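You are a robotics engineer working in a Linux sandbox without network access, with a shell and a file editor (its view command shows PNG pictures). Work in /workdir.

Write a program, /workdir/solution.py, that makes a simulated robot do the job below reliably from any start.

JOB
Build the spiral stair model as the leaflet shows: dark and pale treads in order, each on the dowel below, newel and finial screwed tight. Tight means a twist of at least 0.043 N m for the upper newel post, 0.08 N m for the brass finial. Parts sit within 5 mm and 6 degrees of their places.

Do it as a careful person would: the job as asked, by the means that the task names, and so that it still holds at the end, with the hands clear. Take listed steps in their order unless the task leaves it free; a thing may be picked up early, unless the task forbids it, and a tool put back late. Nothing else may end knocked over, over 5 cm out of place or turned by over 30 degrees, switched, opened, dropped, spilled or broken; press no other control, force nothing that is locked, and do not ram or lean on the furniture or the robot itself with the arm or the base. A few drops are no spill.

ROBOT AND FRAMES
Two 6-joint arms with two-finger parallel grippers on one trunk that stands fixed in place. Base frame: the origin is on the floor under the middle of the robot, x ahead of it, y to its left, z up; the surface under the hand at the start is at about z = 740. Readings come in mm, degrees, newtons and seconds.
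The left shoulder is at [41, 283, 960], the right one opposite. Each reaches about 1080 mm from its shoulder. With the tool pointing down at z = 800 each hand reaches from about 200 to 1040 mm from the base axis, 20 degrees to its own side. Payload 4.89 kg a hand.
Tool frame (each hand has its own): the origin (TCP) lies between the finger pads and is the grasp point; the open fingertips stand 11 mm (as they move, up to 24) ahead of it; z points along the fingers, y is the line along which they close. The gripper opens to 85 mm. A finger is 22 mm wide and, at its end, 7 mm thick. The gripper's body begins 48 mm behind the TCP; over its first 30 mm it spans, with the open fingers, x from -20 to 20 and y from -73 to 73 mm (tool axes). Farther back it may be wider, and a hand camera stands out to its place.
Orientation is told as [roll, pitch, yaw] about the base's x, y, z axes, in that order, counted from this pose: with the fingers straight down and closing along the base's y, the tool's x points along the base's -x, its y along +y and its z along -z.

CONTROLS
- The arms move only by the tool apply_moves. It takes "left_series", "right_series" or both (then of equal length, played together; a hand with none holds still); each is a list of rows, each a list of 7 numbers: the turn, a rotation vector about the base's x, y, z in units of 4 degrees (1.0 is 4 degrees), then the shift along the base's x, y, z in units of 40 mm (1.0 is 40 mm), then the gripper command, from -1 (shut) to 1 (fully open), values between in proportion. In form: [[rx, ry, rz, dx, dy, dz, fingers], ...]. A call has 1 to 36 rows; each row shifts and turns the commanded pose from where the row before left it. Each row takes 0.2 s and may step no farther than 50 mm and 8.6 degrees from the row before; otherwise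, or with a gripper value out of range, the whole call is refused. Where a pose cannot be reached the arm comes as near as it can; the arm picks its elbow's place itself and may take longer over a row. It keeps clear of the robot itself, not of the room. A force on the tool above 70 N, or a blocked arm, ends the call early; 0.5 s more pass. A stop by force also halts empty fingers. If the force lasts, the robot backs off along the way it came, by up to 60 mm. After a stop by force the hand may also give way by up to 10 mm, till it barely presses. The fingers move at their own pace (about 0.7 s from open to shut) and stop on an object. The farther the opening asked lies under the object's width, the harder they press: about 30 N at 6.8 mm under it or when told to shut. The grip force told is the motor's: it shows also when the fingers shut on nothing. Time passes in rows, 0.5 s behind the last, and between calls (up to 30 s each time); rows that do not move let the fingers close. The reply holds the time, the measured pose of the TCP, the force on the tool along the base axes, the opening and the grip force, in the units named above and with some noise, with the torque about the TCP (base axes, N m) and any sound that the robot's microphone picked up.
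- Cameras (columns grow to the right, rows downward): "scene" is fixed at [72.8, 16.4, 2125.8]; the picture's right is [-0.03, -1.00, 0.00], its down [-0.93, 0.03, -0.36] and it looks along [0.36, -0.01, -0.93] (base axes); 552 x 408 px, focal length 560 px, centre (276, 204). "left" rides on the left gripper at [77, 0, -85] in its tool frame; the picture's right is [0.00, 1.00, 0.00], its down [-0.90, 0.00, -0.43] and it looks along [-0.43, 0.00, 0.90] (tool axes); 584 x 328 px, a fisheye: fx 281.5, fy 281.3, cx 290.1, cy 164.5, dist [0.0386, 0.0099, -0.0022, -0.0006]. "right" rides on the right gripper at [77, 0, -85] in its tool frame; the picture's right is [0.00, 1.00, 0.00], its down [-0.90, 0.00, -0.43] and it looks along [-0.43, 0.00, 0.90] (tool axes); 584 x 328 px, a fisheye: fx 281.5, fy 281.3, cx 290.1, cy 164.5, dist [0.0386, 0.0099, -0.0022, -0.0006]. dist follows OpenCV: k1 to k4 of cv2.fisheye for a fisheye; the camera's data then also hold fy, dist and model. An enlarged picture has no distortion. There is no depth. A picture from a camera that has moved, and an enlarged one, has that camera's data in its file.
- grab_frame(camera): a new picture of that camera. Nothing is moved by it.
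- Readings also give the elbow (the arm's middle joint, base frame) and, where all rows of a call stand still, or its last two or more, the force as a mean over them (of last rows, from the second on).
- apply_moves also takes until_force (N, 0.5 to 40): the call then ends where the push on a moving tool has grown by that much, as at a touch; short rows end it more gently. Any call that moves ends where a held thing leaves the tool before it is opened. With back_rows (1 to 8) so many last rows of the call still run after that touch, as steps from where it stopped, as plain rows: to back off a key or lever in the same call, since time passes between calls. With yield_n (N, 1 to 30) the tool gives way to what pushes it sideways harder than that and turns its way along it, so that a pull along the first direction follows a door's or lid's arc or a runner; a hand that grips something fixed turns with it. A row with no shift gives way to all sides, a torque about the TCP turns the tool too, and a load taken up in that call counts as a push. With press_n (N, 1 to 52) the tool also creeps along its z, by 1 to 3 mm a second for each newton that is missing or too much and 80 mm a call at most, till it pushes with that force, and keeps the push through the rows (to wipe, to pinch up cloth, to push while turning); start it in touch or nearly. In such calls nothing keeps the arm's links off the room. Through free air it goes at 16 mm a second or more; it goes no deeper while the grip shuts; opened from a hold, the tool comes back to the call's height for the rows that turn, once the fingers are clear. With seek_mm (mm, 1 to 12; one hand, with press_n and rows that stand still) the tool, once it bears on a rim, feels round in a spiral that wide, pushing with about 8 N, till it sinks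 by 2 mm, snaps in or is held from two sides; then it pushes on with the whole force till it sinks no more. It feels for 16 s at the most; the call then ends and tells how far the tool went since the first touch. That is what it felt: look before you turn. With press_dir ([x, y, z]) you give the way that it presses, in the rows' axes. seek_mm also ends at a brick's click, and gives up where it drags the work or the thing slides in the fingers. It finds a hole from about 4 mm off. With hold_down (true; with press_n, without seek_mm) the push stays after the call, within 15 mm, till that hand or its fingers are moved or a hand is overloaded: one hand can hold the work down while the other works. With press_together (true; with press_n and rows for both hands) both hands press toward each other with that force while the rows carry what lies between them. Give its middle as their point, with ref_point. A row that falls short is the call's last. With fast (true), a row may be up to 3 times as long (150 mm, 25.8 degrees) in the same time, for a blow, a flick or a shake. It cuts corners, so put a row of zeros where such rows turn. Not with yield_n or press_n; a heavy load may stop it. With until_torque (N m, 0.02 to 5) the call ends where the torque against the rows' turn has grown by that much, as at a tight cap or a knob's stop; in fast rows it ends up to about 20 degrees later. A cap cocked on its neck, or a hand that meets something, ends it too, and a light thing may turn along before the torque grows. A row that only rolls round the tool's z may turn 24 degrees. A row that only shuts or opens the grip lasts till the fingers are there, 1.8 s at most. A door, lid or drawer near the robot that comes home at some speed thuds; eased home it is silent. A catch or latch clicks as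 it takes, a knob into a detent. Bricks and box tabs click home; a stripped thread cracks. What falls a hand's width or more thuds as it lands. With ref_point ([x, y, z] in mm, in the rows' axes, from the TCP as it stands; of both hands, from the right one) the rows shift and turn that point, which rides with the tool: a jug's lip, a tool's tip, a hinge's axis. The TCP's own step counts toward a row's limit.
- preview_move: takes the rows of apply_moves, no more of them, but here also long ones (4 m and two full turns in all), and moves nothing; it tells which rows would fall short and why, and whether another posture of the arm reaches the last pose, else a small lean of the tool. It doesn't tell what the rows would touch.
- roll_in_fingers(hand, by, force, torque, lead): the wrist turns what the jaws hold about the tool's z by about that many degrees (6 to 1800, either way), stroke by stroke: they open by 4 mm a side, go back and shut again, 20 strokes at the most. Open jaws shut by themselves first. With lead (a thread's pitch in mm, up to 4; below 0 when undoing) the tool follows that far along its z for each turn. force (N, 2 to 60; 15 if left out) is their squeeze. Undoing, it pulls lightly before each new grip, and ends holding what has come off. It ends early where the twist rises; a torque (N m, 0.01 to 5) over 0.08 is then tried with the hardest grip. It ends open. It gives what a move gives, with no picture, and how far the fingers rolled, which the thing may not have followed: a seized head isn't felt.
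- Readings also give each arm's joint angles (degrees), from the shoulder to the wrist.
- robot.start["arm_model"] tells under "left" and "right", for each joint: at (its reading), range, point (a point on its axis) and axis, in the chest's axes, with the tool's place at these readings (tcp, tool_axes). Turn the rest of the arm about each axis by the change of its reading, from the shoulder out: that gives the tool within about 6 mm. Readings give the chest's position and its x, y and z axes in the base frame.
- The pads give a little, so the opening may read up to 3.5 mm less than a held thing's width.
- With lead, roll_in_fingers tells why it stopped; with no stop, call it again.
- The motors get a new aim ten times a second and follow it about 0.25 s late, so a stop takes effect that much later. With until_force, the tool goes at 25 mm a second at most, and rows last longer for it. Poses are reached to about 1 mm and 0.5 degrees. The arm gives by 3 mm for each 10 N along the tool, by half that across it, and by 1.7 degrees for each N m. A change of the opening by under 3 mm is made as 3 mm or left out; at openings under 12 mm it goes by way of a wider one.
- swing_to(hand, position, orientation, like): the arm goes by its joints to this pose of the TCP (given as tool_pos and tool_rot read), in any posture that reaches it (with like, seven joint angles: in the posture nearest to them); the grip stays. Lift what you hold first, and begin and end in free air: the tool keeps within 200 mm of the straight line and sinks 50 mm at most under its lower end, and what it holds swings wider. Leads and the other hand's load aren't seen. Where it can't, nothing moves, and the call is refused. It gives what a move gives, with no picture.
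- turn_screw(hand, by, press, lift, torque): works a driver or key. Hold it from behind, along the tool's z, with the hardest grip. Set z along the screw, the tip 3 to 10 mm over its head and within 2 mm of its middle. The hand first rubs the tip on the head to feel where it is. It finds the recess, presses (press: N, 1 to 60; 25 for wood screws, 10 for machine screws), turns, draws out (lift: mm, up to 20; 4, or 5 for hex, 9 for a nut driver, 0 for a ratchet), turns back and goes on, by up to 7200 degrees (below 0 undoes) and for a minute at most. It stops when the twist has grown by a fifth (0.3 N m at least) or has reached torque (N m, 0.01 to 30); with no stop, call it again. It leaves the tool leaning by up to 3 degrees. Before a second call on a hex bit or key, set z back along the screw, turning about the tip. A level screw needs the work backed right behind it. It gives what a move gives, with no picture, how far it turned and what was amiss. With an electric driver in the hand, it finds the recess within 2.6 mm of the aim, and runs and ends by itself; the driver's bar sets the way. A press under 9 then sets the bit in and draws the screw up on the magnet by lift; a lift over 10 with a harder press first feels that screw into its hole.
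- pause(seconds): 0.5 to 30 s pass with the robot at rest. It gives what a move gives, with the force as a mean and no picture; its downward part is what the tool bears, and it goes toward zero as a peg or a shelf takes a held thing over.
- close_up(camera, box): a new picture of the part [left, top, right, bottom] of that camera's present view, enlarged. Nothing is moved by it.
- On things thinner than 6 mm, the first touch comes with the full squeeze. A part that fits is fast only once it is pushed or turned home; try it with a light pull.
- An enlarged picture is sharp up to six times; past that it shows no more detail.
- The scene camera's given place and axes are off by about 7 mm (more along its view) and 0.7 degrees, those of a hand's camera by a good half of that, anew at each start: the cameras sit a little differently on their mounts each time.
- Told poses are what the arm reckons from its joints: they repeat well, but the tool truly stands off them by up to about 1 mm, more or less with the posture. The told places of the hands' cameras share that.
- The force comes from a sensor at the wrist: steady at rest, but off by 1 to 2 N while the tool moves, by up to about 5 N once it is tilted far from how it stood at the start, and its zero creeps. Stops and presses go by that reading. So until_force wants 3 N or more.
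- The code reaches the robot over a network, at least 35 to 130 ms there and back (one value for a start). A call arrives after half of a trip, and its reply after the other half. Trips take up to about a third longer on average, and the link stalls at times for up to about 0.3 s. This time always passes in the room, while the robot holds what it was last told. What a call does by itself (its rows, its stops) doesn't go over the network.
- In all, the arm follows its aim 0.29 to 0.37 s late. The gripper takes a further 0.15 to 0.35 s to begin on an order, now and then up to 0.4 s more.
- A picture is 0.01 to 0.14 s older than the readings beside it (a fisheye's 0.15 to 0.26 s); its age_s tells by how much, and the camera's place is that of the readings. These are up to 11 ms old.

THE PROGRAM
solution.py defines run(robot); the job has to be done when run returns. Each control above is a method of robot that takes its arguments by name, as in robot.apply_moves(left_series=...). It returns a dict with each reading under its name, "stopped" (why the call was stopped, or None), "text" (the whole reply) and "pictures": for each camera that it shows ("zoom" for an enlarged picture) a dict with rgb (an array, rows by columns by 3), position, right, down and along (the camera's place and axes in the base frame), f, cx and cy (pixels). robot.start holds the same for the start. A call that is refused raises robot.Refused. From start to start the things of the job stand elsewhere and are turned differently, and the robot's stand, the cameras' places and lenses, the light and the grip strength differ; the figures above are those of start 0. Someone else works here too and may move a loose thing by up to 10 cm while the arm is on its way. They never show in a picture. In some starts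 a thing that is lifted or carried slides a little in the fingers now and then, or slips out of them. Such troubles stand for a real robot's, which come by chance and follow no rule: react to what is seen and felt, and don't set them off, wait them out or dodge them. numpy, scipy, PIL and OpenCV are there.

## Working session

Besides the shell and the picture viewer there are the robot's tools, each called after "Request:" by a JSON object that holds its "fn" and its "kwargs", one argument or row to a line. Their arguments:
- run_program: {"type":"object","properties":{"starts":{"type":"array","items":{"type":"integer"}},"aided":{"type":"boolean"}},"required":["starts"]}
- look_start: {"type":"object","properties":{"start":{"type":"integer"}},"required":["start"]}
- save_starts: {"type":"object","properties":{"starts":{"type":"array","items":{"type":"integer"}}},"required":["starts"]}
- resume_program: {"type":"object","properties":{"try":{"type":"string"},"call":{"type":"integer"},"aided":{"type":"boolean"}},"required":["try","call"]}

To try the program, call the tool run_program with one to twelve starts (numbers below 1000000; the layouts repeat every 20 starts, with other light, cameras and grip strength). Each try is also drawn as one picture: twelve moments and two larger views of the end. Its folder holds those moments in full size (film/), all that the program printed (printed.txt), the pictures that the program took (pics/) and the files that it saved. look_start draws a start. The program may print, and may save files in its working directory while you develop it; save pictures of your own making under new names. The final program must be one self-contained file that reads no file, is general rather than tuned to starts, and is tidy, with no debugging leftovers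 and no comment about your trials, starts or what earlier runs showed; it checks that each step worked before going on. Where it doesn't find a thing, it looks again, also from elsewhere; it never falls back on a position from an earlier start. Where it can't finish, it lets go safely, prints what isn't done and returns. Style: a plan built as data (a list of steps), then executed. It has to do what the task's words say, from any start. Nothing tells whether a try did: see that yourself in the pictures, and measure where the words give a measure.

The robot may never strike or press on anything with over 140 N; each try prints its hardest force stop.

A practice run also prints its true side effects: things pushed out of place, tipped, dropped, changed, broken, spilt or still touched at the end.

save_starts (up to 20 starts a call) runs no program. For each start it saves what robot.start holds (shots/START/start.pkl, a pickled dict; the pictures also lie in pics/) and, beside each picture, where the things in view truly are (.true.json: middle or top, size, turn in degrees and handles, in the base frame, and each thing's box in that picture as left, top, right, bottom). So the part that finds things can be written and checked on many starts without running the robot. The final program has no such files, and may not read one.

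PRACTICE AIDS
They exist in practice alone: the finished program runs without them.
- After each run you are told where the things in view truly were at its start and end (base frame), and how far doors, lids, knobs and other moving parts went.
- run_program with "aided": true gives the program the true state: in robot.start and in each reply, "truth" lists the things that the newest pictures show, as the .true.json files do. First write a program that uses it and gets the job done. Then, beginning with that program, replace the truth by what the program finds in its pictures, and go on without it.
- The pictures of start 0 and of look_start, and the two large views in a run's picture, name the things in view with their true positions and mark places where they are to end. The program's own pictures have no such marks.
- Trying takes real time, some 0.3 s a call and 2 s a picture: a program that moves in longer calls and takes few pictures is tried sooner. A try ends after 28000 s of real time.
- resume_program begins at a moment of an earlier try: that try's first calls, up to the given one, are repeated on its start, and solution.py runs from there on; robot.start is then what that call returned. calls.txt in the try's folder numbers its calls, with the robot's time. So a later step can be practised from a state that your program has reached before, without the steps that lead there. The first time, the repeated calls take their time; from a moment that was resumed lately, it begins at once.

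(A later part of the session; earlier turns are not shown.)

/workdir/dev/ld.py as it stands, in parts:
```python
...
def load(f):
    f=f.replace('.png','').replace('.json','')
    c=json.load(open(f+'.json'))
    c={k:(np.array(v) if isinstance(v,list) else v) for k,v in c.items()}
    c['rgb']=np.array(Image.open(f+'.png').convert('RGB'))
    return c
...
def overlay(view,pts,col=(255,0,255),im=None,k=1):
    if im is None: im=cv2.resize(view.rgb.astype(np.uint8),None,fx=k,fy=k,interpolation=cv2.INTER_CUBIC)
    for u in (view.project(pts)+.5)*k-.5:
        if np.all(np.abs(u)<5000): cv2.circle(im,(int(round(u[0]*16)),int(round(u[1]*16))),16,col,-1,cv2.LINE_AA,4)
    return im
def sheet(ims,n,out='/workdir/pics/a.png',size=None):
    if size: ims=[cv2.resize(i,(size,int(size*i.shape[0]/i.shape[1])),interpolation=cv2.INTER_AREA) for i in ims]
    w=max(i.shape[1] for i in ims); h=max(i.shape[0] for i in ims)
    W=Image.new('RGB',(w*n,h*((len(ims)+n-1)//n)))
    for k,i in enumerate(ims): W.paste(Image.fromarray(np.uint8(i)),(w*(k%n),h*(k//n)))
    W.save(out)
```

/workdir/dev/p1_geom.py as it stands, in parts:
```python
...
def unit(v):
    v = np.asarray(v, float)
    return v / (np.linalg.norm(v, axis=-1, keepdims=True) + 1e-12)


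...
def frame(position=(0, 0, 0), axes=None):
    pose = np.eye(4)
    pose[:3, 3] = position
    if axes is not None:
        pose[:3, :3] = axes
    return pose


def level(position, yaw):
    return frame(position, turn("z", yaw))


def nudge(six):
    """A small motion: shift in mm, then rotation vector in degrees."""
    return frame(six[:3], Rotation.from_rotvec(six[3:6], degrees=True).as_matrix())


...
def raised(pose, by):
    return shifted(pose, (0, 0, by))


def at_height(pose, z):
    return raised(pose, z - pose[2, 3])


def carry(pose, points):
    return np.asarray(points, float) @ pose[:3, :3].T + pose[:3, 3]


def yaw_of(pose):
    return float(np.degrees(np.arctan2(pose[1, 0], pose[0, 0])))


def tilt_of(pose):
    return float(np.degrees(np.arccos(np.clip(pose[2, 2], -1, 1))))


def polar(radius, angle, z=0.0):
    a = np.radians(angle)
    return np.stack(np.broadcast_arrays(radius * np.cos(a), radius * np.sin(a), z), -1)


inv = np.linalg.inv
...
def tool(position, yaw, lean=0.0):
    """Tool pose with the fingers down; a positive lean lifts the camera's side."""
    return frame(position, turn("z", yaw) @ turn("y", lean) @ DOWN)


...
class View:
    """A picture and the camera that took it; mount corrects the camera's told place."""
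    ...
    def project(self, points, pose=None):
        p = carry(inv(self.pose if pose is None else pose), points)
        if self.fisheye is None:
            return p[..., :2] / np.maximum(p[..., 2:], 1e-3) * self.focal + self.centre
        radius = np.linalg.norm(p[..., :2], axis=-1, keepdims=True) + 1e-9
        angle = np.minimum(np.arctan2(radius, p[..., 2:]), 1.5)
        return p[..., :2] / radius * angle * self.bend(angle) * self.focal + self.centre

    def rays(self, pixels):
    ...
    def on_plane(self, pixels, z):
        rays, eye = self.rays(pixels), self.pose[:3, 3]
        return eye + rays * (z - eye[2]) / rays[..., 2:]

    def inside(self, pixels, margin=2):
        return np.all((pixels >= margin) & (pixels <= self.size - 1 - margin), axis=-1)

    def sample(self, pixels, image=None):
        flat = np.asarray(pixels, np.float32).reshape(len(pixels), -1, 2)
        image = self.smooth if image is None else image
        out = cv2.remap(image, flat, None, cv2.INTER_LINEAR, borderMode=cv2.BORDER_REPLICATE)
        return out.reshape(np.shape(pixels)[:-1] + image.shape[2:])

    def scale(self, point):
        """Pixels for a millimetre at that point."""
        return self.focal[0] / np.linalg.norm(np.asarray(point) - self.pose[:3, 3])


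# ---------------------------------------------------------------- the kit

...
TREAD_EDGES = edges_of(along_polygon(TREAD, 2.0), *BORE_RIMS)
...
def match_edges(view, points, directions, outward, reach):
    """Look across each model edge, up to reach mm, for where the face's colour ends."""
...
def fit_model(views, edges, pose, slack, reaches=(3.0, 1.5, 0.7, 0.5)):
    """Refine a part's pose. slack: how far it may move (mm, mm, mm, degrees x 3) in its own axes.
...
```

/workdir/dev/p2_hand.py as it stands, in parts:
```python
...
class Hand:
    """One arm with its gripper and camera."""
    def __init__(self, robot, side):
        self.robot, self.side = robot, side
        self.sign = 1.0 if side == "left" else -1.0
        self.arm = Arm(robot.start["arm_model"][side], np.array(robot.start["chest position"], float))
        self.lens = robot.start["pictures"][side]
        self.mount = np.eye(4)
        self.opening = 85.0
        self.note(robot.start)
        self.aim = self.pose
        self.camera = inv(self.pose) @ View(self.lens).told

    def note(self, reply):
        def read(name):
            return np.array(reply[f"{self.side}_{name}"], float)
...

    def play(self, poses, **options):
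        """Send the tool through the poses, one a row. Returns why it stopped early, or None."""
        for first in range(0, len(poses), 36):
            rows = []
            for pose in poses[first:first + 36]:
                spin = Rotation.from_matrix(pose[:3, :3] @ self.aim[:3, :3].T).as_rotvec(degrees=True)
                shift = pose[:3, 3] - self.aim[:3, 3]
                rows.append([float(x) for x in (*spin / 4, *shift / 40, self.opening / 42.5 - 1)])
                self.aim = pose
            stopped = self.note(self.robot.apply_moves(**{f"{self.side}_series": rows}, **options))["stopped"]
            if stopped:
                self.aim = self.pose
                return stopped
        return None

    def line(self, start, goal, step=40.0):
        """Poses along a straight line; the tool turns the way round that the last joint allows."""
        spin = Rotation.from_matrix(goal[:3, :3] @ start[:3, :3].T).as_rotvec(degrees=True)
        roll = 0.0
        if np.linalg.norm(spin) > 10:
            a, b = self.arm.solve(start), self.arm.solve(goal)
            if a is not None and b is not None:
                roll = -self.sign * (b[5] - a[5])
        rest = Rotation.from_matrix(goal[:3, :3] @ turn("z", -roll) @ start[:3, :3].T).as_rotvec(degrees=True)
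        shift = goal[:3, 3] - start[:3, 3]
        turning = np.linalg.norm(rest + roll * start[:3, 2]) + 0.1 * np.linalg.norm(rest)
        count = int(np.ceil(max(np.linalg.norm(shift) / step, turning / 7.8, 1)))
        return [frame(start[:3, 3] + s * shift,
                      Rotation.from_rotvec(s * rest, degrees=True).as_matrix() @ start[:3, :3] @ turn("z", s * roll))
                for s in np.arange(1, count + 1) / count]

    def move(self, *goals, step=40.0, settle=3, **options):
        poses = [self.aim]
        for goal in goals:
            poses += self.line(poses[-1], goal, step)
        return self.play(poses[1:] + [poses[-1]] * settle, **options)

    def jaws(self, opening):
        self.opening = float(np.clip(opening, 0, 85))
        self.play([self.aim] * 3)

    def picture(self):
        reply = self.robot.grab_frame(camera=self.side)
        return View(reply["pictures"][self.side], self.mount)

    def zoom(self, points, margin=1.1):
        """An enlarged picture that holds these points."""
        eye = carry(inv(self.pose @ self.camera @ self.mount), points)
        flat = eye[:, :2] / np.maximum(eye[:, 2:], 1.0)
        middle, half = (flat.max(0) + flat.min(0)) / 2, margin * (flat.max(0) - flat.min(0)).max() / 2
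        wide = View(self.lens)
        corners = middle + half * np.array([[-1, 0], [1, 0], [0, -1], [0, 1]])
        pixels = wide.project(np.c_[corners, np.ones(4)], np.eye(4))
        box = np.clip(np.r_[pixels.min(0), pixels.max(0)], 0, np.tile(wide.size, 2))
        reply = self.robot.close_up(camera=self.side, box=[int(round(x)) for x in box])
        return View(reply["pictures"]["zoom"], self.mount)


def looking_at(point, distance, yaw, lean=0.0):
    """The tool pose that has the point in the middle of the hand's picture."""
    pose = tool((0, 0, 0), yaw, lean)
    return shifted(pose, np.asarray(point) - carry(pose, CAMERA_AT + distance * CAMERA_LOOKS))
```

View /workdir/pics/a.png

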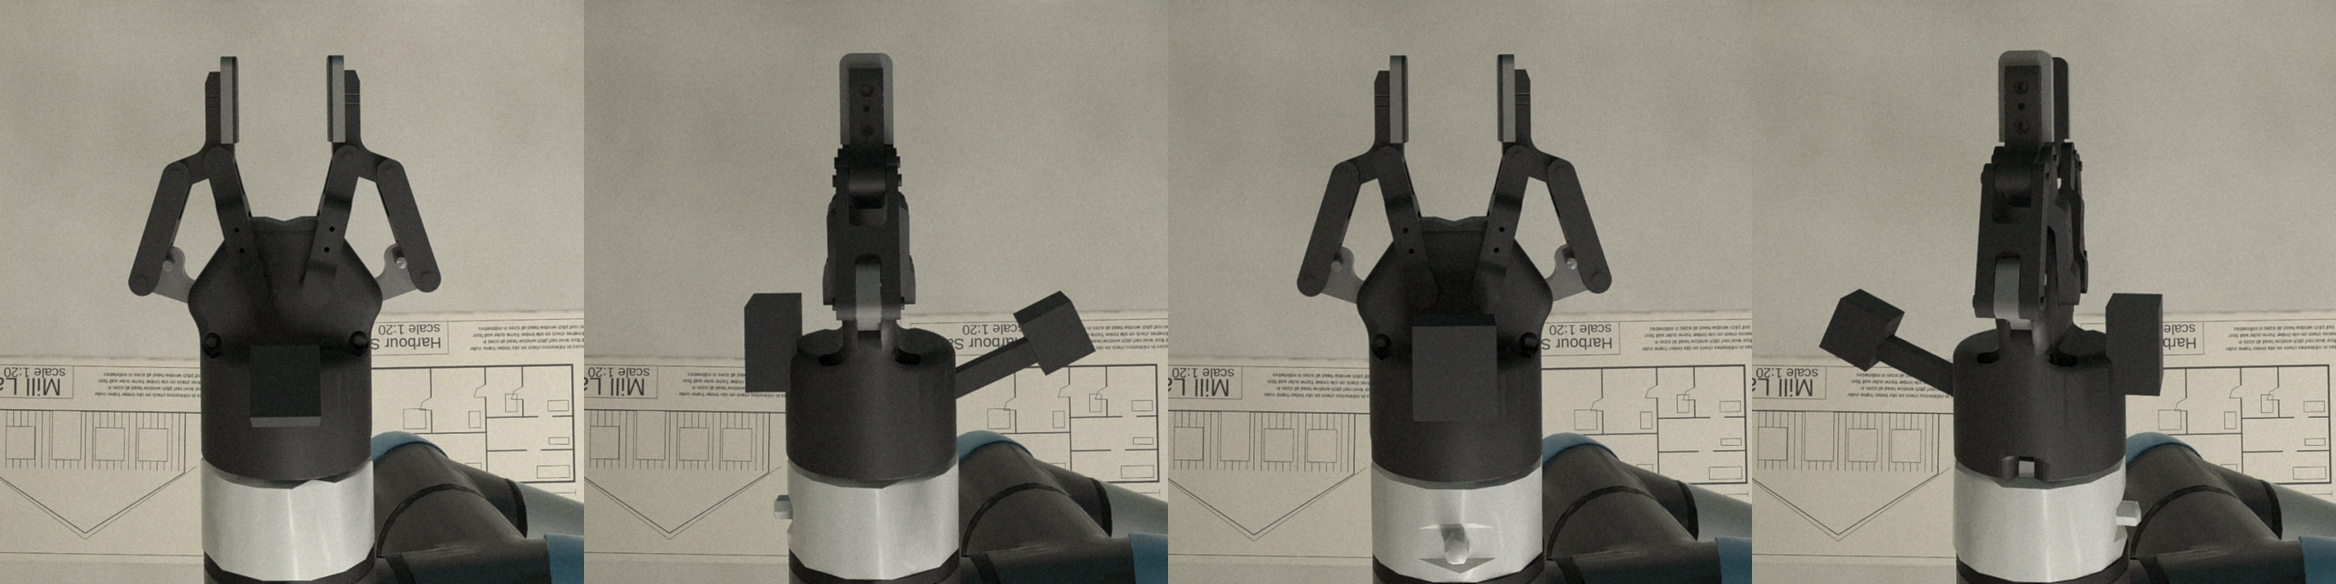

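```bash
cd /workdir
cat > dev/col.py <<'E'
from ld import *; from p1_geom import *
S={}
for s in range(20):
  for cam in ('scene','left','right'):
    v=View(load(f'../shots/{s}/pics/000_{cam}')); L=np.log(v.smooth+3)
    a=L[...,0]-L[...,1]; m=a<np.percentile(a,30)
    tab=np.median(L[m],axis=0); S.setdefault('table'+cam[0],[]).append([tab[0]-tab[1],tab[2]-tab[1],tab[1]])
    for t in json.load(open(f'../shots/{s}/pics/000_{cam}.true.json'))['things']:
        n=t['name']; P=level(t['centre'],t['yaw'])
        if 'tread' in n: p=carry(P,[[25,0,5],[-18,0,5],[35,8,5]])
        elif 'landing' in n: p=carry(P,[[25,-8,-13],[-18,-8,-13],[45,-8,-13]])
        elif 'plinth' in n: p=carry(P,[[60,60,-48],[-60,60,-48],[60,-60,-48],[-60,-60,-48]])
        elif 'collar' in n: p=carry(P,polar(9.5,np.array([0,90,180,270]),6))
        else: continue
        u=v.project(p)
        if not v.inside(u).all(): continue
        c=np.median(v.sample(u[None],L)[0],axis=0)-tab
        S.setdefault(n,[]).append([c[0]-c[1],c[2]-c[1],c[1]])
for n,x in S.items():
    print(n,len(x)); print(np.round(np.percentile(np.array(x),[3,15,50,85,97],axis=0).T,2))
E
cd dev; python3 col.py
```

```text
tables 20
[[-0.35 -0.34 -0.31 -0.29 -0.23]
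 [-0.1  -0.05 -0.03 -0.01  0.01]
 [ 4.53  4.56  4.63  4.7   4.76]]
stair model plinth 57
[[ 0.29  0.3   0.31  0.32  0.39]
 [-0.13  0.    0.02  0.02  0.03]
 [-0.43 -0.4  -0.32 -0.23 -0.19]]
dark stair tread 127
[[ 0.16  0.39  0.57  0.62  0.66]
 [-0.26 -0.23 -0.18 -0.12 -0.  ]
 [-0.79 -0.55 -0.27 -0.08  0.05]]
pale stair tread 443
[[ 0.09  0.34  0.45  0.47  0.48]
 [-0.31 -0.29 -0.27 -0.17 -0.  ]
 [-0.99  0.09  0.38  0.51  0.61]]
stair landing 59
[[ 0.48  0.77  0.85  0.87  0.89]
 [-0.62 -0.53 -0.41 -0.37 -0.19]
 [-0.6  -0.54 -0.4  -0.21 -0.06]]
brass collar 54
[[ 0.02  0.07  0.29  0.51  0.54]
 [-0.77 -0.69 -0.43 -0.03  0.02]
 [-0.53 -0.37 -0.18  0.03  0.16]]
tablel 20
[[-0.37 -0.36 -0.31 -0.29 -0.26]
 [-0.08 -0.06 -0.04 -0.01  0.  ]
 [ 4.46  4.5   4.62  4.7   4.77]]
tabler 20
[[-0.35 -0.34 -0.32 -0.3  -0.27]
 [-0.06 -0.05 -0.03 -0.01 -0.  ]
 [ 4.51  4.61  4.66  4.75  4.8 ]]
```

```bash
cd /workdir; python3 - <<'E'
import re
s=open('dev/p2_hand.py').read()
s=s.replace("        self.aim = self.pose\n        self.camera","        self.camera")
a=s.index("    def play("); b=s.index("    def line(")
s=s[:a]+'''    def play(self, poses, **options):
        """Send the tool through the poses, one a row. Returns why it stopped early, or None."""
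        rows = []
        for before, pose in zip([self.pose] + poses, poses):
            spin = Rotation.from_matrix(pose[:3, :3] @ before[:3, :3].T).as_rotvec(degrees=True)
            shift = pose[:3, 3] - before[:3, 3]
            rows.append([float(x) for x in (*spin / 4, *shift / 40, self.opening / 42.5 - 1)])
        for first in range(0, len(rows), 36):
            reply = self.robot.apply_moves(**{f"{self.side}_series": rows[first:first + 36]}, **options)
            if self.note(reply)["stopped"]:
                return reply["stopped"]
        return None

'''+s[b:]
s=s.replace("poses = [self.aim]","poses = [self.pose]").replace("[self.aim] * 3","[self.pose] * 3")
a=s.index("    def zoom("); b=s.index("def looking_at")
s=s[:a]+'''    def enlarge(self, box):
        reply = self.robot.close_up(camera=self.side, box=[int(round(x)) for x in box])
        return View(reply["pictures"]["zoom"], self.mount)

    def zoom(self, points, margin=1.1):
        """An enlarged picture that holds these points."""
        eye = carry(inv(self.pose @ self.camera @ self.mount), points)
        flat = eye[:, :2] / np.maximum(eye[:, 2:], 1.0)
        middle, half = (flat.max(0) + flat.min(0)) / 2, margin * (flat.max(0) - flat.min(0)).max() / 2
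        wide = View(self.lens)
        corners = middle + half * np.array([[-1, 0], [1, 0], [0, -1], [0, 1]])
        pixels = wide.project(np.c_[corners, np.ones(4)], np.eye(4))
        return self.enlarge(np.clip(np.r_[pixels.min(0), pixels.max(0)], 0, np.tile(wide.size, 2)))


'''+s[b:]
open('dev/p2_hand.py','w').write(s)
E
cat > dev/x1.py <<'E'
def run(robot):
    L=Hand(robot,"left"); R=Hand(robot,"right")
    for h in (L,R):
        h.note(L.reply)
        h.move(at_height(h.pose,1110), tool([380,480*h.sign,1110],0))
    for h in (L,R):
        h.note(L.reply)
        for x,y,lean in ((450,400,15),(740,400,8),(700,120,5),(450,120,15)):
            h.move(tool([x,y*h.sign,1110],0,lean)); h.enlarge([126,0,454,328])
            if h.reply["stopped"]: print(h.reply["stopped"])
        h.move(tool([380,480*h.sign,1110],0))
E
cat dev/p1_geom.py dev/p2_hand.py dev/x1.py > solution.py
```

```text
(no output)
```

Request:
{"fn": "run_program", "kwargs": {
  "starts": [0,2,7,18]
}}

```text
start 0: the program ran to its end; ended at 35 s after 20 calls; force stops 0; side effects: none; picture: runs/008_start0/film.png
truly, at the start (base frame, mm): stair model plinth middle [652.0, 4.0, 810.0], turned -88.0 degrees; dark stair tread middle [584.0, 314.0, 751.0], turned 118.0 degrees; pale stair tread middle [476.0, -60.0, 751.0], turned 68.0 degrees; pale stair tread middle [702.0, -232.0, 751.0], turned 172.0 degrees; pale stair tread middle [427.0, 89.0, 751.0], turned 103.0 degrees; dark stair tread middle [607.0, -360.0, 751.0], turned -90.0 degrees; pale stair tread middle [699.0, 358.0, 751.0], turned 130.0 degrees; pale stair tread middle [726.0, -328.0, 751.0], turned 38.0 degrees; pale stair tread middle [918.0, -62.0, 751.0], turned -115.0 degrees; dark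 stair tread middle [597.0, -227.0, 751.0], turned -101.0 degrees; pale stair tread middle [880.0, -247.0, 751.0], turned 132.0 degrees; pale stair tread middle [558.0, 168.0, 751.0], turned 21.0 degrees; pale stair tread middle [426.0, -213.0, 751.0], turned -42.0 degrees; stair landing middle [815.0, 114.0, 769.0], turned -91.0 degrees; brass collar middle [710.0, -143.0, 746.0], turned -166.0 degrees; upper newel post middle [820.0, -150.0, 807.0], turned -90.0 degrees
truly, at the end (base frame, mm): stair model plinth middle [652.0, 4.0, 810.0], turned -88.0 degrees; dark stair tread middle [584.0, 314.0, 751.0], turned 118.0 degrees; pale stair tread middle [476.0, -60.0, 751.0], turned 68.0 degrees; pale stair tread middle [702.0, -232.0, 751.0], turned 172.0 degrees; pale stair tread middle [427.0, 89.0, 751.0], turned 103.0 degrees; dark stair tread middle [607.0, -360.0, 751.0], turned -90.0 degrees; pale stair tread middle [699.0, 358.0, 751.0], turned 130.0 degrees; pale stair tread middle [726.0, -328.0, 751.0], turned 38.0 degrees; pale stair tread middle [918.0, -62.0, 751.0], turned -115.0 degrees; dark stair tread middle [597.0, -227.0, 751.0], turned -101.0 degrees; pale stair tread middle [880.0, -247.0, 751.0], turned 132.0 degrees; pale stair tread middle [558.0, 168.0, 751.0], turned 21.0 degrees; pale stair tread middle [426.0, -213.0, 751.0], turned -42.0 degrees; stair landing middle [815.0, 114.0, 769.0], turned -91.0 degrees; brass collar middle [710.0, -143.0, 746.0], turned -166.0 degrees; upper newel post middle [820.0, -150.0, 807.0], turned -90.0 degrees

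start 2: the program ran to its end; ended at 36 s after 20 calls; force stops 0; side effects: none; picture: runs/008_start2/film.png
truly, at the start (base frame, mm): stair model plinth middle [559.0, 102.0, 810.0], turned -85.0 degrees; dark stair tread middle [578.0, 459.0, 751.0], turned 171.0 degrees; pale stair tread middle [414.0, 294.0, 751.0], turned -152.0 degrees; pale stair tread middle [615.0, -83.0, 751.0], turned -90.0 degrees; pale stair tread middle [717.0, 478.0, 751.0], turned 6.0 degrees; dark stair tread middle [456.0, -314.0, 751.0], turned 106.0 degrees; pale stair tread middle [550.0, 266.0, 751.0], turned 161.0 degrees; pale stair tread middle [771.0, -306.0, 751.0], turned -59.0 degrees; pale stair tread middle [898.0, 65.0, 751.0], turned -122.0 degrees; dark stair tread middle [444.0, -69.0, 751.0], turned 3.0 degrees; pale stair tread middle [866.0, -182.0, 751.0], turned -80.0 degrees; pale stair tread middle [434.0, 426.0, 751.0], turned -87.0 degrees; pale stair tread middle [663.0, -273.0, 751.0], turned -77.0 degrees; stair landing middle [746.0, 193.0, 769.0], turned 68.0 degrees; brass collar middle [693.0, -39.0, 746.0], turned -155.0 degrees; upper newel post middle [770.0, -50.0, 807.0], turned -90.0 degrees
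truly, at the end (base frame, mm): stair model plinth middle [559.0, 102.0, 810.0], turned -85.0 degrees; dark stair tread middle [578.0, 459.0, 751.0], turned 171.0 degrees; pale stair tread middle [414.0, 294.0, 751.0], turned -152.0 degrees; pale stair tread middle [615.0, -83.0, 751.0], turned -90.0 degrees; pale stair tread middle [717.0, 478.0, 751.0], turned 6.0 degrees; dark stair tread middle [456.0, -314.0, 751.0], turned 106.0 degrees; pale stair tread middle [550.0, 266.0, 751.0], turned 161.0 degrees; pale stair tread middle [771.0, -306.0, 751.0], turned -59.0 degrees; pale stair tread middle [898.0, 65.0, 751.0], turned -122.0 degrees; dark stair tread middle [444.0, -69.0, 751.0], turned 3.0 degrees; pale stair tread middle [866.0, -182.0, 751.0], turned -80.0 degrees; pale stair tread middle [434.0, 426.0, 751.0], turned -87.0 degrees; pale stair tread middle [663.0, -273.0, 751.0], turned -77.0 degrees; stair landing middle [746.0, 193.0, 769.0], turned 68.0 degrees; brass collar middle [693.0, -39.0, 746.0], turned -155.0 degrees; upper newel post middle [770.0, -50.0, 807.0], turned -90.0 degrees

start 7: the program ran to its end; ended at 35 s after 20 calls; force stops 0; side effects: none; picture: runs/008_start7/film.png
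truly, at the start (base frame, mm): stair model plinth middle [750.0, -108.0, 810.0], turned 6.0 degrees; dark stair tread middle [692.0, 258.0, 751.0], turned 74.0 degrees; pale stair tread middle [558.0, 47.0, 751.0], turned 174.0 degrees; pale stair tread middle [493.0, -398.0, 751.0], turned -80.0 degrees; pale stair tread middle [784.0, 89.0, 751.0], turned 92.0 degrees; dark stair tread middle [574.0, -347.0, 751.0], turned -85.0 degrees; pale stair tread middle [820.0, 297.0, 751.0], turned -32.0 degrees; pale stair tread middle [1011.0, -449.0, 751.0], turned 149.0 degrees; pale stair tread middle [684.0, 72.0, 751.0], turned -68.0 degrees; dark stair tread middle [580.0, -168.0, 751.0], turned -51.0 degrees; pale stair tread middle [818.0, -386.0, 751.0], turned -97.0 degrees; pale stair tread middle [490.0, 171.0, 751.0], turned -102.0 degrees; pale stair tread middle [726.0, -319.0, 751.0], turned 96.0 degrees; stair landing middle [866.0, 98.0, 769.0], turned 94.0 degrees; brass collar middle [604.0, -557.0, 746.0], turned -171.0 degrees; upper newel post middle [870.0, -250.0, 807.0], turned -90.0 degrees
truly, at the end (base frame, mm): stair model plinth middle [750.0, -108.0, 810.0], turned 6.0 degrees; dark stair tread middle [692.0, 258.0, 751.0], turned 74.0 degrees; pale stair tread middle [558.0, 47.0, 751.0], turned 174.0 degrees; pale stair tread middle [493.0, -398.0, 751.0], turned -80.0 degrees; pale stair tread middle [784.0, 89.0, 751.0], turned 92.0 degrees; dark stair tread middle [574.0, -347.0, 751.0], turned -85.0 degrees; pale stair tread middle [820.0, 297.0, 751.0], turned -32.0 degrees; pale stair tread middle [1011.0, -449.0, 751.0], turned 149.0 degrees; pale stair tread middle [684.0, 72.0, 751.0], turned -68.0 degrees; dark stair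 tread middle [580.0, -168.0, 751.0], turned -51.0 degrees; pale stair tread middle [818.0, -386.0, 751.0], turned -97.0 degrees; pale stair tread middle [490.0, 171.0, 751.0], turned -102.0 degrees; pale stair tread middle [726.0, -319.0, 751.0], turned 96.0 degrees; stair landing middle [866.0, 98.0, 769.0], turned 94.0 degrees; brass collar middle [604.0, -557.0, 746.0], turned -171.0 degrees; upper newel post middle [870.0, -250.0, 807.0], turned -90.0 degrees

start 18: the program ran to its end; ended at 35 s after 20 calls; force stops 0; side effects: none; picture: runs/008_start18/film.png
truly, at the start (base frame, mm): stair model plinth middle [705.0, -93.0, 810.0], turned -87.0 degrees; dark stair tread middle [725.0, 237.0, 751.0], turned 92.0 degrees; pale stair tread middle [500.0, -56.0, 751.0], turned 128.0 degrees; pale stair tread middle [1003.0, -303.0, 751.0], turned 11.0 degrees; pale stair tread middle [531.0, 45.0, 751.0], turned 1.0 degrees; dark stair tread middle [649.0, -530.0, 751.0], turned 39.0 degrees; pale stair tread middle [820.0, 274.0, 751.0], turned 137.0 degrees; pale stair tread middle [804.0, -458.0, 751.0], turned -37.0 degrees; pale stair tread middle [652.0, 104.0, 751.0], turned 79.0 degrees; dark stair tread middle [484.0, -247.0, 751.0], turned -103.0 degrees; pale stair tread middle [824.0, -332.0, 751.0], turned -48.0 degrees; pale stair tread middle [553.0, 223.0, 751.0], turned -117.0 degrees; pale stair tread middle [563.0, -255.0, 751.0], turned 93.0 degrees; stair landing middle [816.0, 108.0, 769.0], turned 71.0 degrees; brass collar middle [985.0, -118.0, 746.0], turned -64.0 degrees; upper newel post middle [870.0, -250.0, 807.0], turned -90.0 degrees
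truly, at the end (base frame, mm): stair model plinth middle [705.0, -93.0, 810.0], turned -87.0 degrees; dark stair tread middle [725.0, 237.0, 751.0], turned 92.0 degrees; pale stair tread middle [500.0, -56.0, 751.0], turned 128.0 degrees; pale stair tread middle [1003.0, -303.0, 751.0], turned 11.0 degrees; pale stair tread middle [531.0, 45.0, 751.0], turned 1.0 degrees; dark stair tread middle [649.0, -530.0, 751.0], turned 39.0 degrees; pale stair tread middle [820.0, 274.0, 751.0], turned 137.0 degrees; pale stair tread middle [804.0, -458.0, 751.0], turned -37.0 degrees; pale stair tread middle [652.0, 104.0, 751.0], turned 79.0 degrees; dark stair tread middle [484.0, -247.0, 751.0], turned -103.0 degrees; pale stair tread middle [824.0, -332.0, 751.0], turned -48.0 degrees; pale stair tread middle [553.0, 223.0, 751.0], turned -117.0 degrees; pale stair tread middle [563.0, -255.0, 751.0], turned 93.0 degrees; stair landing middle [816.0, 108.0, 769.0], turned 71.0 degrees; brass collar middle [985.0, -118.0, 746.0], turned -64.0 degrees; upper newel post middle [870.0, -250.0, 807.0], turned -90.0 degrees
```

```bash
cd /workdir; cd dev; python3 -c "
from ld import *
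sheet([load(f)['rgb'] for s in (7,2) for f in sorted(glob.glob(f'../runs/008_start{s}/pics/*zoom.png'))],4,size=380)"
```

```text
(no output)
```

View /workdir/pics/a.png

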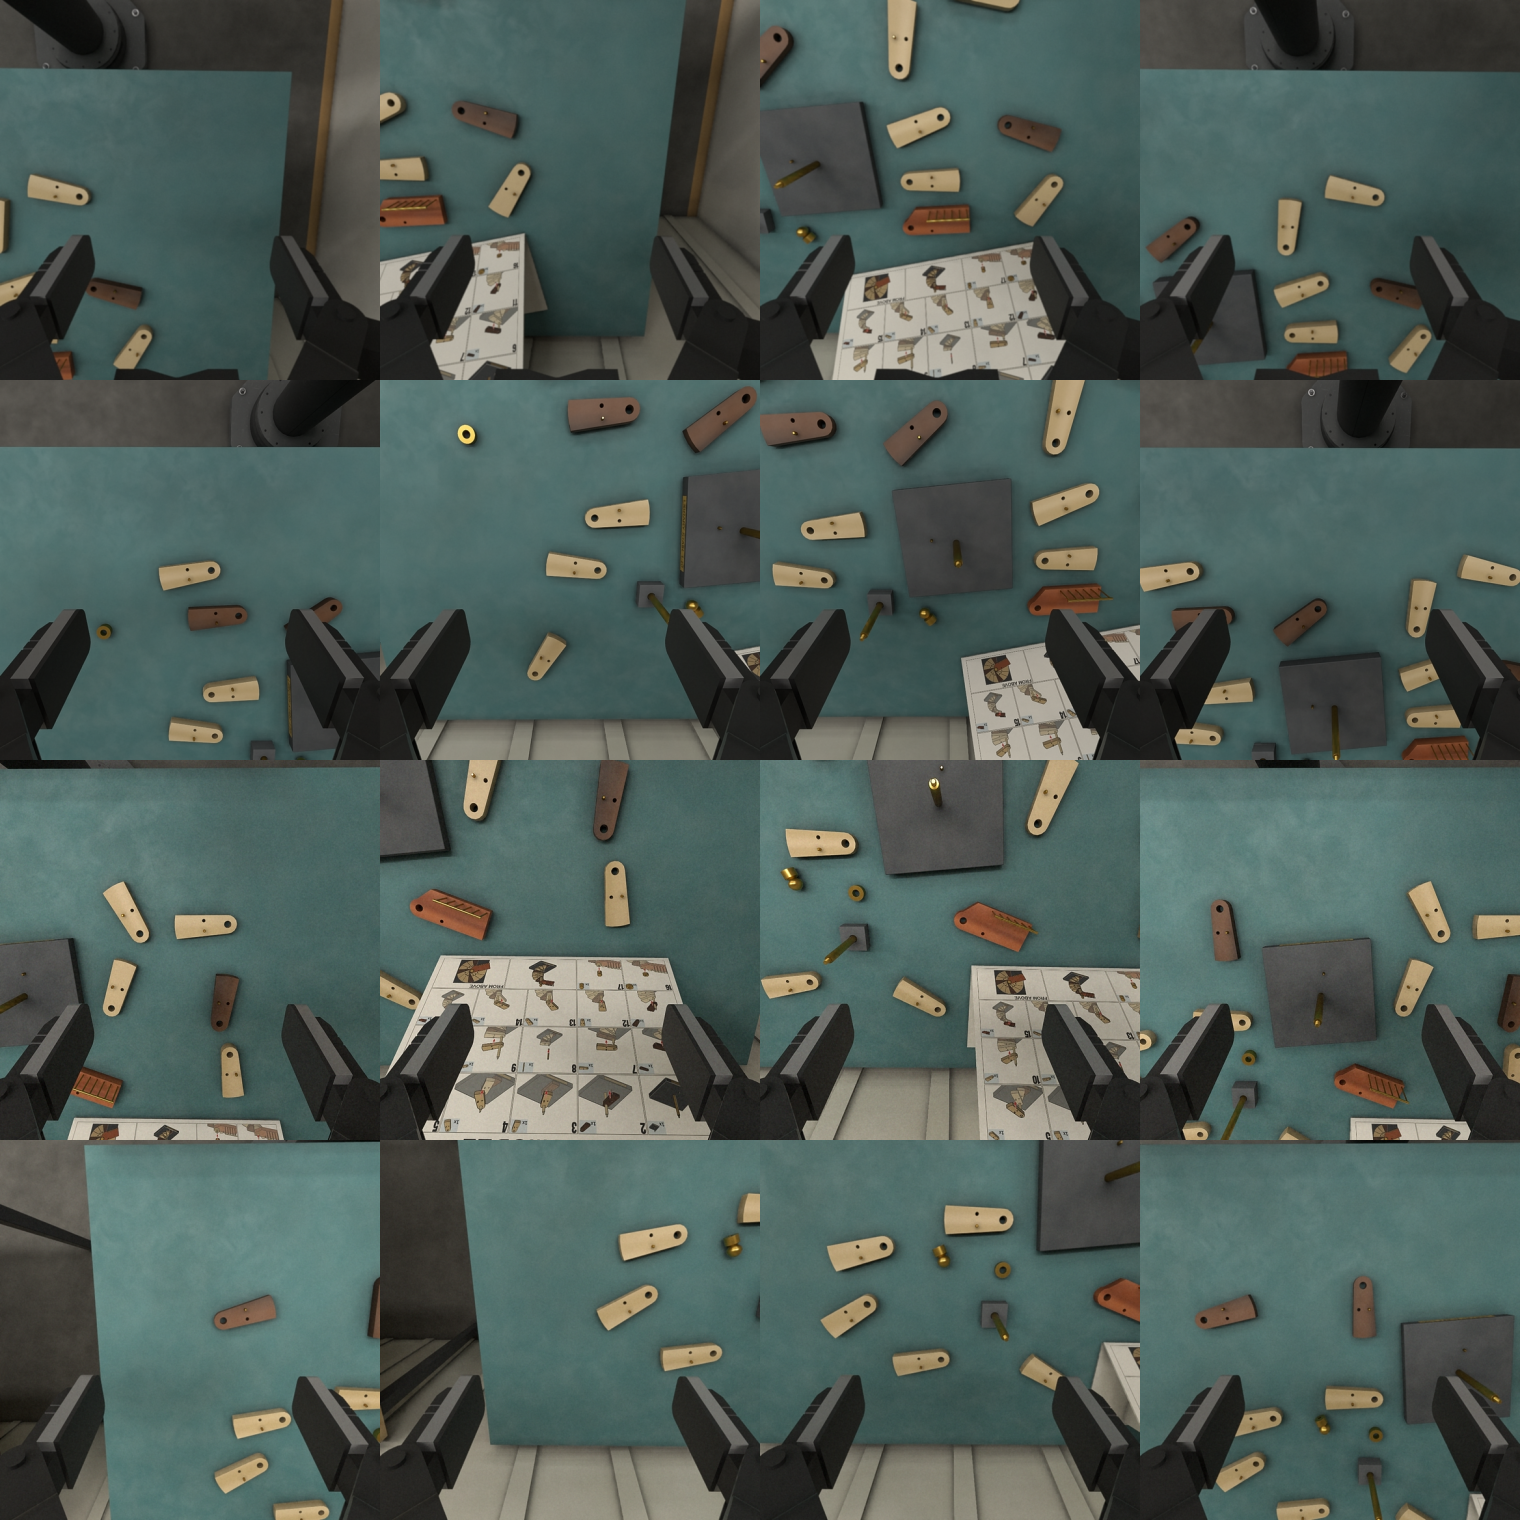

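```bash
cd /workdir/dev; cat > m2.py <<'E'
from ld import *; from p1_geom import *
for s,cs in ((0,[(82,421),(475,352),(476,57)]),(3,[(641-584,1034-584),(1075-584,973-584),(1090-584,636-584)])):
    v=View(load(f'../runs/003_start{s}/pics/005_zoom'))
    u=583-np.array(cs,float); a,b=v.on_plane(u[:2],740); d=unit(b-a); r=v.rays(u[2]); e=v.pose[:3,3]
    t=e+r*((b-e)@d)/(r@d); print(a,b,np.linalg.norm(b-a),t-b,np.linalg.norm(t-b))
# hand-eye from run 005
def calibrate(views,edges,pose,zslack=1.0):
    points,directions=edges; outward=np.cross(directions,[0,0,1.0]); found=[]
    for v in views:
        p,share=fit_model([v],edges,pose,np.array([9,9,5,.5,.5,9]),(6,5,4,3,1.5,.7,.5))
        p,share=fit_model([v],edges,p,np.array([9,9,5,3,3,9]),(.7,.5))
        print(np.round(p[:3,3],2),round(yaw_of(p),2),round(tilt_of(p),2),round(share,2))
        at,n,good,_=match_edges(v,carry(p,points),directions@p[:3,:3].T,outward@p[:3,:3].T,.5)
        found.append((v,points[good],at[good],n[good]))
    def res(x):
        m=nudge(x[:6]); P=pose@nudge(x[6:12])
        return np.concatenate([np.sum((v.project(carry(P,p),v.told@m)-at)*n,1)/v.scale(P[:3,3]) for v,p,at,n in found]+[x[:12]*.3/np.array([5,5,5,.6,.6,.6,20,20,zslack,.3,.3,10])])
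    r=least_squares(res,np.zeros(12),loss='cauchy',f_scale=.3)
    print(np.round(r.x,2),np.std(r.fun)); return nudge(r.x[:6])
fs=sorted(glob.glob('../runs/005_start0/pics/*zoom.png'))
views=[View(load(f)) for f in fs]
part=level([558,168,756],21)@frame([-38,0,0])
calibrate(views[:4],TREAD_EDGES,part,5)
m=calibrate(views[:8],TREAD_EDGES,part,5)
np.save('m0.npy',m)
for f in fs:
    v=View(load(f),m)
    p0=part if f!=fs[-1] else raised(part,160)
    p,share=fit_model([v],TREAD_EDGES,p0,np.array([9,9,5,1,1,9]),(6,5,4,3,1.5))
    p,share=fit_model([v],TREAD_EDGES,p,np.array([9,9,5,3,3,9]),(1.5,.7,.5))
    print(np.round(p[:3,3],2),round(yaw_of(p),2),round(tilt_of(p),2),round(share,2), np.round((inv(v.pose)@p)[:3,3],2))
E
python3 m2.py
```

```text
[873.95278743 445.36695789 740.        ] [958.03239023  24.657627   740.        ] 429.02881104343066 [152.52562408  30.4825516  263.74549926] 306.1942852703266
[845.78932458 452.12930086 740.        ] [912.17599364  17.26436227 740.        ] 439.9030627733035 [159.74198268  24.38627996 279.59659683] 322.93412430626523
[521.87 157.5  758.25] 20.62 0.14 1.0
[520.49 156.02 758.3 ] 20.6 0.34 1.0
[522.07 154.41 758.33] 20.58 0.15 1.0
[523.7  156.15 758.53] 20.52 0.15 0.99
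[ 1.630e+00 -6.960e+00  1.554e+01 -1.000e-02 -3.000e-02 -2.200e-01
  1.700e-01  1.610e+00 -1.458e+01  1.200e-01 -5.000e-02 -2.100e-01] 0.06867893040686969
[521.87 157.5  758.25] 20.62 0.14 1.0
[520.49 156.02 758.3 ] 20.6 0.34 1.0
[522.07 154.41 758.33] 20.58 0.15 1.0
[523.7  156.15 758.53] 20.52 0.15 0.99
[523.22 154.61 758.19] 20.57 0.77 1.0
[521.53 154.18 757.93] 20.63 0.19 1.0
[521.91 157.6  758.56] 20.62 0.12 1.0
[521.8  157.74 758.49] 20.61 0.19 0.98
[ 0.2  -0.62  2.47  0.01  0.3  -1.01  0.18  0.99  0.02  0.03  0.02  0.63] 0.08797042482478581
[522.21 155.25 755.73] 21.65 0.19 1.0 [ -1.82  34.33 273.42]
[522.37 155.43 755.92] 21.64 0.32 1.0 [-39.9    0.53 256.74]
[522.27 155.4  755.84] 21.62 0.13 1.0 [ -2.37 -34.59 240.71]
[522.32 155.45 755.93] 21.56 0.27 0.99 [ 36.7   -0.64 256.4 ]
[522.38 155.22 755.71] 21.58 1.05 1.0 [ -2.1  -38.15 257.01]
[522.49 155.53 755.78] 21.55 0.43 1.0 [ -3.95 -26.92 229.89]
[522.28 155.3  756.05] 21.65 0.21 1.0 [ -0.69  64.71 181.64]
[522.24 155.33 755.97] 21.65 0.19 0.98 [  2.79  83.44 142.71]
[521.43 156.07 755.96] 24.35 0.2 0.88 [  1.77  83.84 143.07]
[520.36 152.94 915.2 ] 24.7 0.67 0.84 [  1.6   83.93 142.87]
```

```bash
cd /workdir/dev; python3 - <<'E'
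s=open('p1_geom.py').read()
a=s.index("# ---------------------------------------------------------------- the kit")
s=s[:a]+'''# ---------------------------------------------------------------- models that are fitted to the edges in a picture

def along_polygon(corners, spacing):
    """Points on the sides of an anticlockwise polygon, with their directions."""
    points, directions = [], []
    for a, b in zip(corners, np.roll(corners, -1, axis=0)):
        count = max(1, int(round(np.linalg.norm(b - a) / spacing)))
        for share in (np.arange(count) + 0.5) / count:
            points.append(a + share * (b - a))
            directions.append(unit(b - a))
    return np.array(points), np.array(directions)


def along_circle(centre, radius, count, hole=False):
    angles = np.arange(count) * 360.0 / count
    return np.asarray(centre) + polar(radius, angles), polar(1.0, angles + (-90 if hole else 90))


class Face:
    """The rims of a flat face at z = 0; the face lies to the left of each rim's direction."""

    def __init__(self, *rims):
        self.points, self.directions = (np.concatenate(part) for part in zip(*rims))

    def edges(self, view, pose):
        """Model points on edges, and the outward direction of each in the picture."""
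        def image(points):
            return view.project(carry(pose, points))
        pixels = image(self.points)
        normal = unit(image(self.points + 0.1 * self.directions) - pixels)[:, ::-1] * [1, -1]
        outward = image(self.points + 0.1 * np.cross(self.directions, [0, 0, 1.0])) - pixels
        return self.points, normal * np.sign(np.sum(outward * normal, axis=1))[:, None]

    @staticmethod
    def cue(colour):
        """How much each place across an edge looks like the first end of the face's colour."""
        face = colour[:, :4].mean(axis=1, keepdims=True)
        away = np.linalg.norm(colour - face, axis=2) / (np.linalg.norm(face, axis=2) + 20)
        before = np.maximum.accumulate(np.pad(away, ((0, 0), (6, 0)))[:, :-10], axis=1)
        return (away[:, 4:] - away[:, :-4]) / (1 + (before / 0.12) ** 2)


class Turned:
    """A brass part turned about z, known by its silhouette. profile: (radius, z) pairs; span: the z range to use."""

    def __init__(self, profile, span=(-1e3, 1e3)):
        profile = np.array(profile, float)
        dense = np.concatenate([np.linspace(a, b, int(np.linalg.norm(b - a) / 1.5) + 2)[:-1]
                                for a, b in zip(profile, profile[1:])] + [profile[-1:]])
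        self.hull, self.rings = (polar(p[:, :1], np.arange(0, 360, 7.5), p[:, 1:]) for p in (profile, dense))
        self.points = self.rings[(dense[:, 1] >= span[0]) & (dense[:, 1] <= span[1])].reshape(-1, 3)

    def mask(self, view, pose):
        mask = np.zeros(view.rgb.shape[:2], np.uint8)
        rings = np.clip(view.project(carry(pose, self.hull)), -4000, 4000)
        for a, b in zip(rings, rings[1:]):
            cv2.fillConvexPoly(mask, cv2.convexHull(np.int32(np.round(16 * np.r_[a, b]))), 1, cv2.LINE_8, 4)
        return mask.astype(np.float32)

    def edges(self, view, pose):
        soft = cv2.GaussianBlur(self.mask(view, pose), (0, 0), 1.5)
        pixels = view.project(carry(pose, self.points))
        keep = np.flatnonzero(view.inside(pixels) & (view.sample(pixels, soft) < 0.7))
        keep = keep[np.unique(np.round(pixels[keep] / 3), axis=0, return_index=True)[1]]
        if not len(keep):
            return np.zeros((0, 3)), np.zeros((0, 2))
        slope = [view.sample(pixels[keep] - d, soft) - view.sample(pixels[keep] + d, soft) for d in np.eye(2)]
        return self.points[keep], unit(np.stack(slope, -1))

    @staticmethod
    def cue(colour):
        """Brass has less blue in it than anything round it."""
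        blue = (colour[..., 2] + 3) / (colour[..., 1] + 8)
        return 0.4 * (blue[:, 4:] - blue[:, :-4]) * (blue[:, :-4] < 0.62)


def match_edges(view, model, pose, reach):
    """Look across each model edge, up to reach mm. Returns (points, pixels, normals) and how many were in view."""
    points, normal = model.edges(view, pose)
    if not len(points):
        return (points, normal, normal), 0
    pixels = view.project(carry(pose, points))
    span = int(np.clip(reach * view.scale(pose[:3, 3]), 2, 45)) + 3
    offsets = np.arange(-span, span + 0.1, 0.5)
    line = pixels[:, None] + offsets[:, None] * normal[:, None]
    tangent = normal[:, None, ::-1] * [1, -1]
    colour = np.mean([view.sample(line + k * tangent) for k in (-2.4, -1.2, 0, 1.2, 2.4)], axis=0)
    cue = model.cue(colour)
    change = np.linalg.norm(colour[:, 4:] - colour[:, :-4], axis=2)
    rows, last = np.arange(len(points)), cue.shape[1] - 2
    best = np.clip(cue.argmax(axis=1), 1, last)
    for _ in range(4):
        best = np.clip(best - 1 + np.argmax([change[rows, best + k] for k in (-1, 0, 1)], axis=0), 1, last)
    a, b, c = (change[rows, best + k] for k in (-1, 0, 1))
    offset = offsets[best + 2] + 0.5 * np.clip(0.5 * (a - c) / np.minimum(a - 2 * b + c, -1e-9), -1, 1)
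    seen = view.inside(line[:, 0]) & view.inside(line[:, -1])
    good = seen & (cue.max(axis=1) > 0.02) & (best > 1) & (best < last)
    return (points[good], (pixels + offset[:, None] * normal)[good], normal[good]), int(seen.sum())


def misses(view, matches, pose, camera=None):
    """How far, in mm, the model's edges lie from the matched ones."""
    points, pixels, normal = matches
    return np.sum((view.project(carry(pose, points), camera) - pixels) * normal, axis=1) / view.scale(pose[:3, 3])


def fit_model(views, model, pose, slack, reaches=(3.0, 1.5, 0.7, 0.5)):
    """Refine a part's pose. slack: how far it may be off (3 x mm, 3 x degrees) in its own axes.

    Returns the pose and the share of the model's edges that the pictures confirm.
    """
    start, six, share, slack = pose, np.zeros(6), 0.0, np.array(slack, float)
    pixel = 1 / views[0].scale(pose[:3, 3])
    for reach in reaches:
        matches, seen = zip(*(match_edges(view, model, pose, reach) for view in views))
        if sum(len(m[0]) for m in matches) < 12:
            return start, 0.0

        def errors(x):
            return np.concatenate([misses(view, m, start @ nudge(x)) for view, m in zip(views, matches)])

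        grain = max(0.15 * reach, 0.35 * pixel)
        six = least_squares(lambda x: np.r_[errors(x) / np.sqrt(grain ** 2 + errors(x) ** 2 / 2), x / slack], six,
                            x_scale=np.minimum(slack, 1.0), max_nfev=15, ftol=1e-4).x
        pose = start @ nudge(six)
        share = np.sum(np.abs(errors(six)) < max(0.25, pixel)) / max(sum(seen), 60)
    return pose, float(share)
'''
open('p1_geom.py','w').write(s)
E
cat > p1b_kit.py <<'E'


# ---------------------------------------------------------------- the kit (mm)

TABLE = 740.0
THICK = 16.0
STEP_ANGLE = 24.0
DOWEL_RADIUS = 42.0
HOLE = polar(DOWEL_RADIUS, -STEP_ANGLE / 2)
DOWEL = polar(DOWEL_RADIUS, STEP_ANGLE / 2)
TREAD = np.r_[polar(92.0, np.linspace(-13, 13, 5)), polar(16.0, np.arange(90, 271, 22.5))]
LANDING = np.r_[[[115, -16, 0], [115, 38, 0], [12, 38, 0]], polar(16.0, np.arange(112.5, 271, 22.5))]
PLINTH = polar(95 * np.sqrt(2), np.arange(45, 360, 90))
STAND = polar(20 * np.sqrt(2), np.arange(45, 360, 90))
BORE_RIMS = along_circle((0, 0, 0), 6.23, 32, True), along_circle(HOLE, 3.0, 16, True)
TREAD_FACE = Face(along_polygon(TREAD, 2.0), *BORE_RIMS)
LANDING_FACE = Face(along_polygon(LANDING, 2.0), *BORE_RIMS)
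PLINTH_FACE = Face(along_polygon(PLINTH, 5.0))
COLLAR_FACE = Face(along_circle((0, 0, 0), 13.0, 64), along_circle((0, 0, 0), 6.2, 32, True))
E
cat > m3.py <<'E'
from ld import *
exec(open('p1_geom.py').read()+open('p1b_kit.py').read())
m=np.load('m0.npy'); R='../runs/004_start0/pics/%03d_zoom'
V=lambda k,m=m: View(load(R%k),m)
p,sh=fit_model([V(41)],PLINTH_FACE,level([652,4,762],-88),[9,9,9,.2,.2,9],(6,5,3,1.5,.7)); print('plinth',p[:3,3],yaw_of(p),sh)
p,sh=fit_model([V(41),V(37),V(20)],PLINTH_FACE,p,[9,9,9,.2,.2,9],(3,1.5,.7)); print('plinth',p[:3,3],yaw_of(p),sh)
N=Turned([(6,-100),(6,-.8),(5.2,0),(3,0),(3,11),(2,12)],(-30,13))
q,sh=fit_model([V(34),V(41)],N,level([652,4,869],0),[9,9,9,.01,.01,.01],(3,3,1.5,.7)); print('newel',q[:3,3],sh)
ims=[]
v=V(34); ims.append(overlay(v,carry(q,N.rings[-20:,::2].reshape(-1,3)),k=2)[450:850,380:780])
def meas(v,o,ax,uvs):
    out=[]
    for uv in uvs:
        e=v.pose[:3,3]; r=v.rays(np.array(uv,float)); side=unit(np.cross(ax,o-e)); n=np.cross(side,ax)
        P=e+r*((o-e)@n)/(r@n); out.append((round((P-o)@side,1),round((P-o)@ax,1)))
    return out
# finial rectified
v=V(53,None); c=v.on_plane(np.array([[290.,360]]),751)[0]; a=v.on_plane(np.array([[262.,243],[310,440]]),751); yaw=np.degrees(np.arctan2(*(a[1]-a[0])[1::-1]))
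X,Y=np.meshgrid(np.arange(-5,45,1/16),np.arange(15,-15,-1/16)); P=carry(level(a[0],yaw),np.stack([X,Y,0*X],-1))
im=v.sample(v.project(P),v.rgb).astype(np.uint8).copy()
for x in range(0,800,80): im[:,x]=255
for y in range(0,480,80): im[y]=255
ims.append(im); print(a[0],yaw,v.pose[:3,3])
ims.append(cv2.resize(V(34).rgb[225:425,190:390],None,fx=2,fy=2,interpolation=cv2.INTER_CUBIC).clip(0,255))
sheet(ims,3)
v=V(49,None); 
for z in (760,763,766): k=v.on_plane(np.array([[184,196.],[290,126],[380,205]]),z); print(z,np.linalg.norm(k[0]-k[1]),np.linalg.norm(k[2]-k[1]),(k[0]+k[2])/2, v.on_plane(np.array([290,79.]),740)-k[1])
E
python3 m3.py
```

```text
plinth [651.46316775   4.28631245 761.4075437 ] -87.35462288292348 0.7828947368421053
plinth [651.87371491   4.1487829  762.88333966] -87.24742698377501 0.6064981949458483
newel [651.46094795   3.39578627 868.0497742 ] 0.6818181818181818
[795.13569355 -84.71815994 751.        ] 63.782465192054744 [ 771.3 -106.  1042. ]
760 43.49684241223554 43.02123306410349 [ 823.09213254 -148.8762269   760.        ] [ -0.89424388  -0.99270582 -20.        ]
763 42.86030325498328 42.391654043653176 [ 821.14297938 -151.13608699  763.        ] [  0.7431646    0.95172239 -23.        ]
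766 42.223764097731134 41.76207502320289 [ 819.19382622 -153.39594709  766.        ] [  2.38057308   2.89615061 -26.        ]
```

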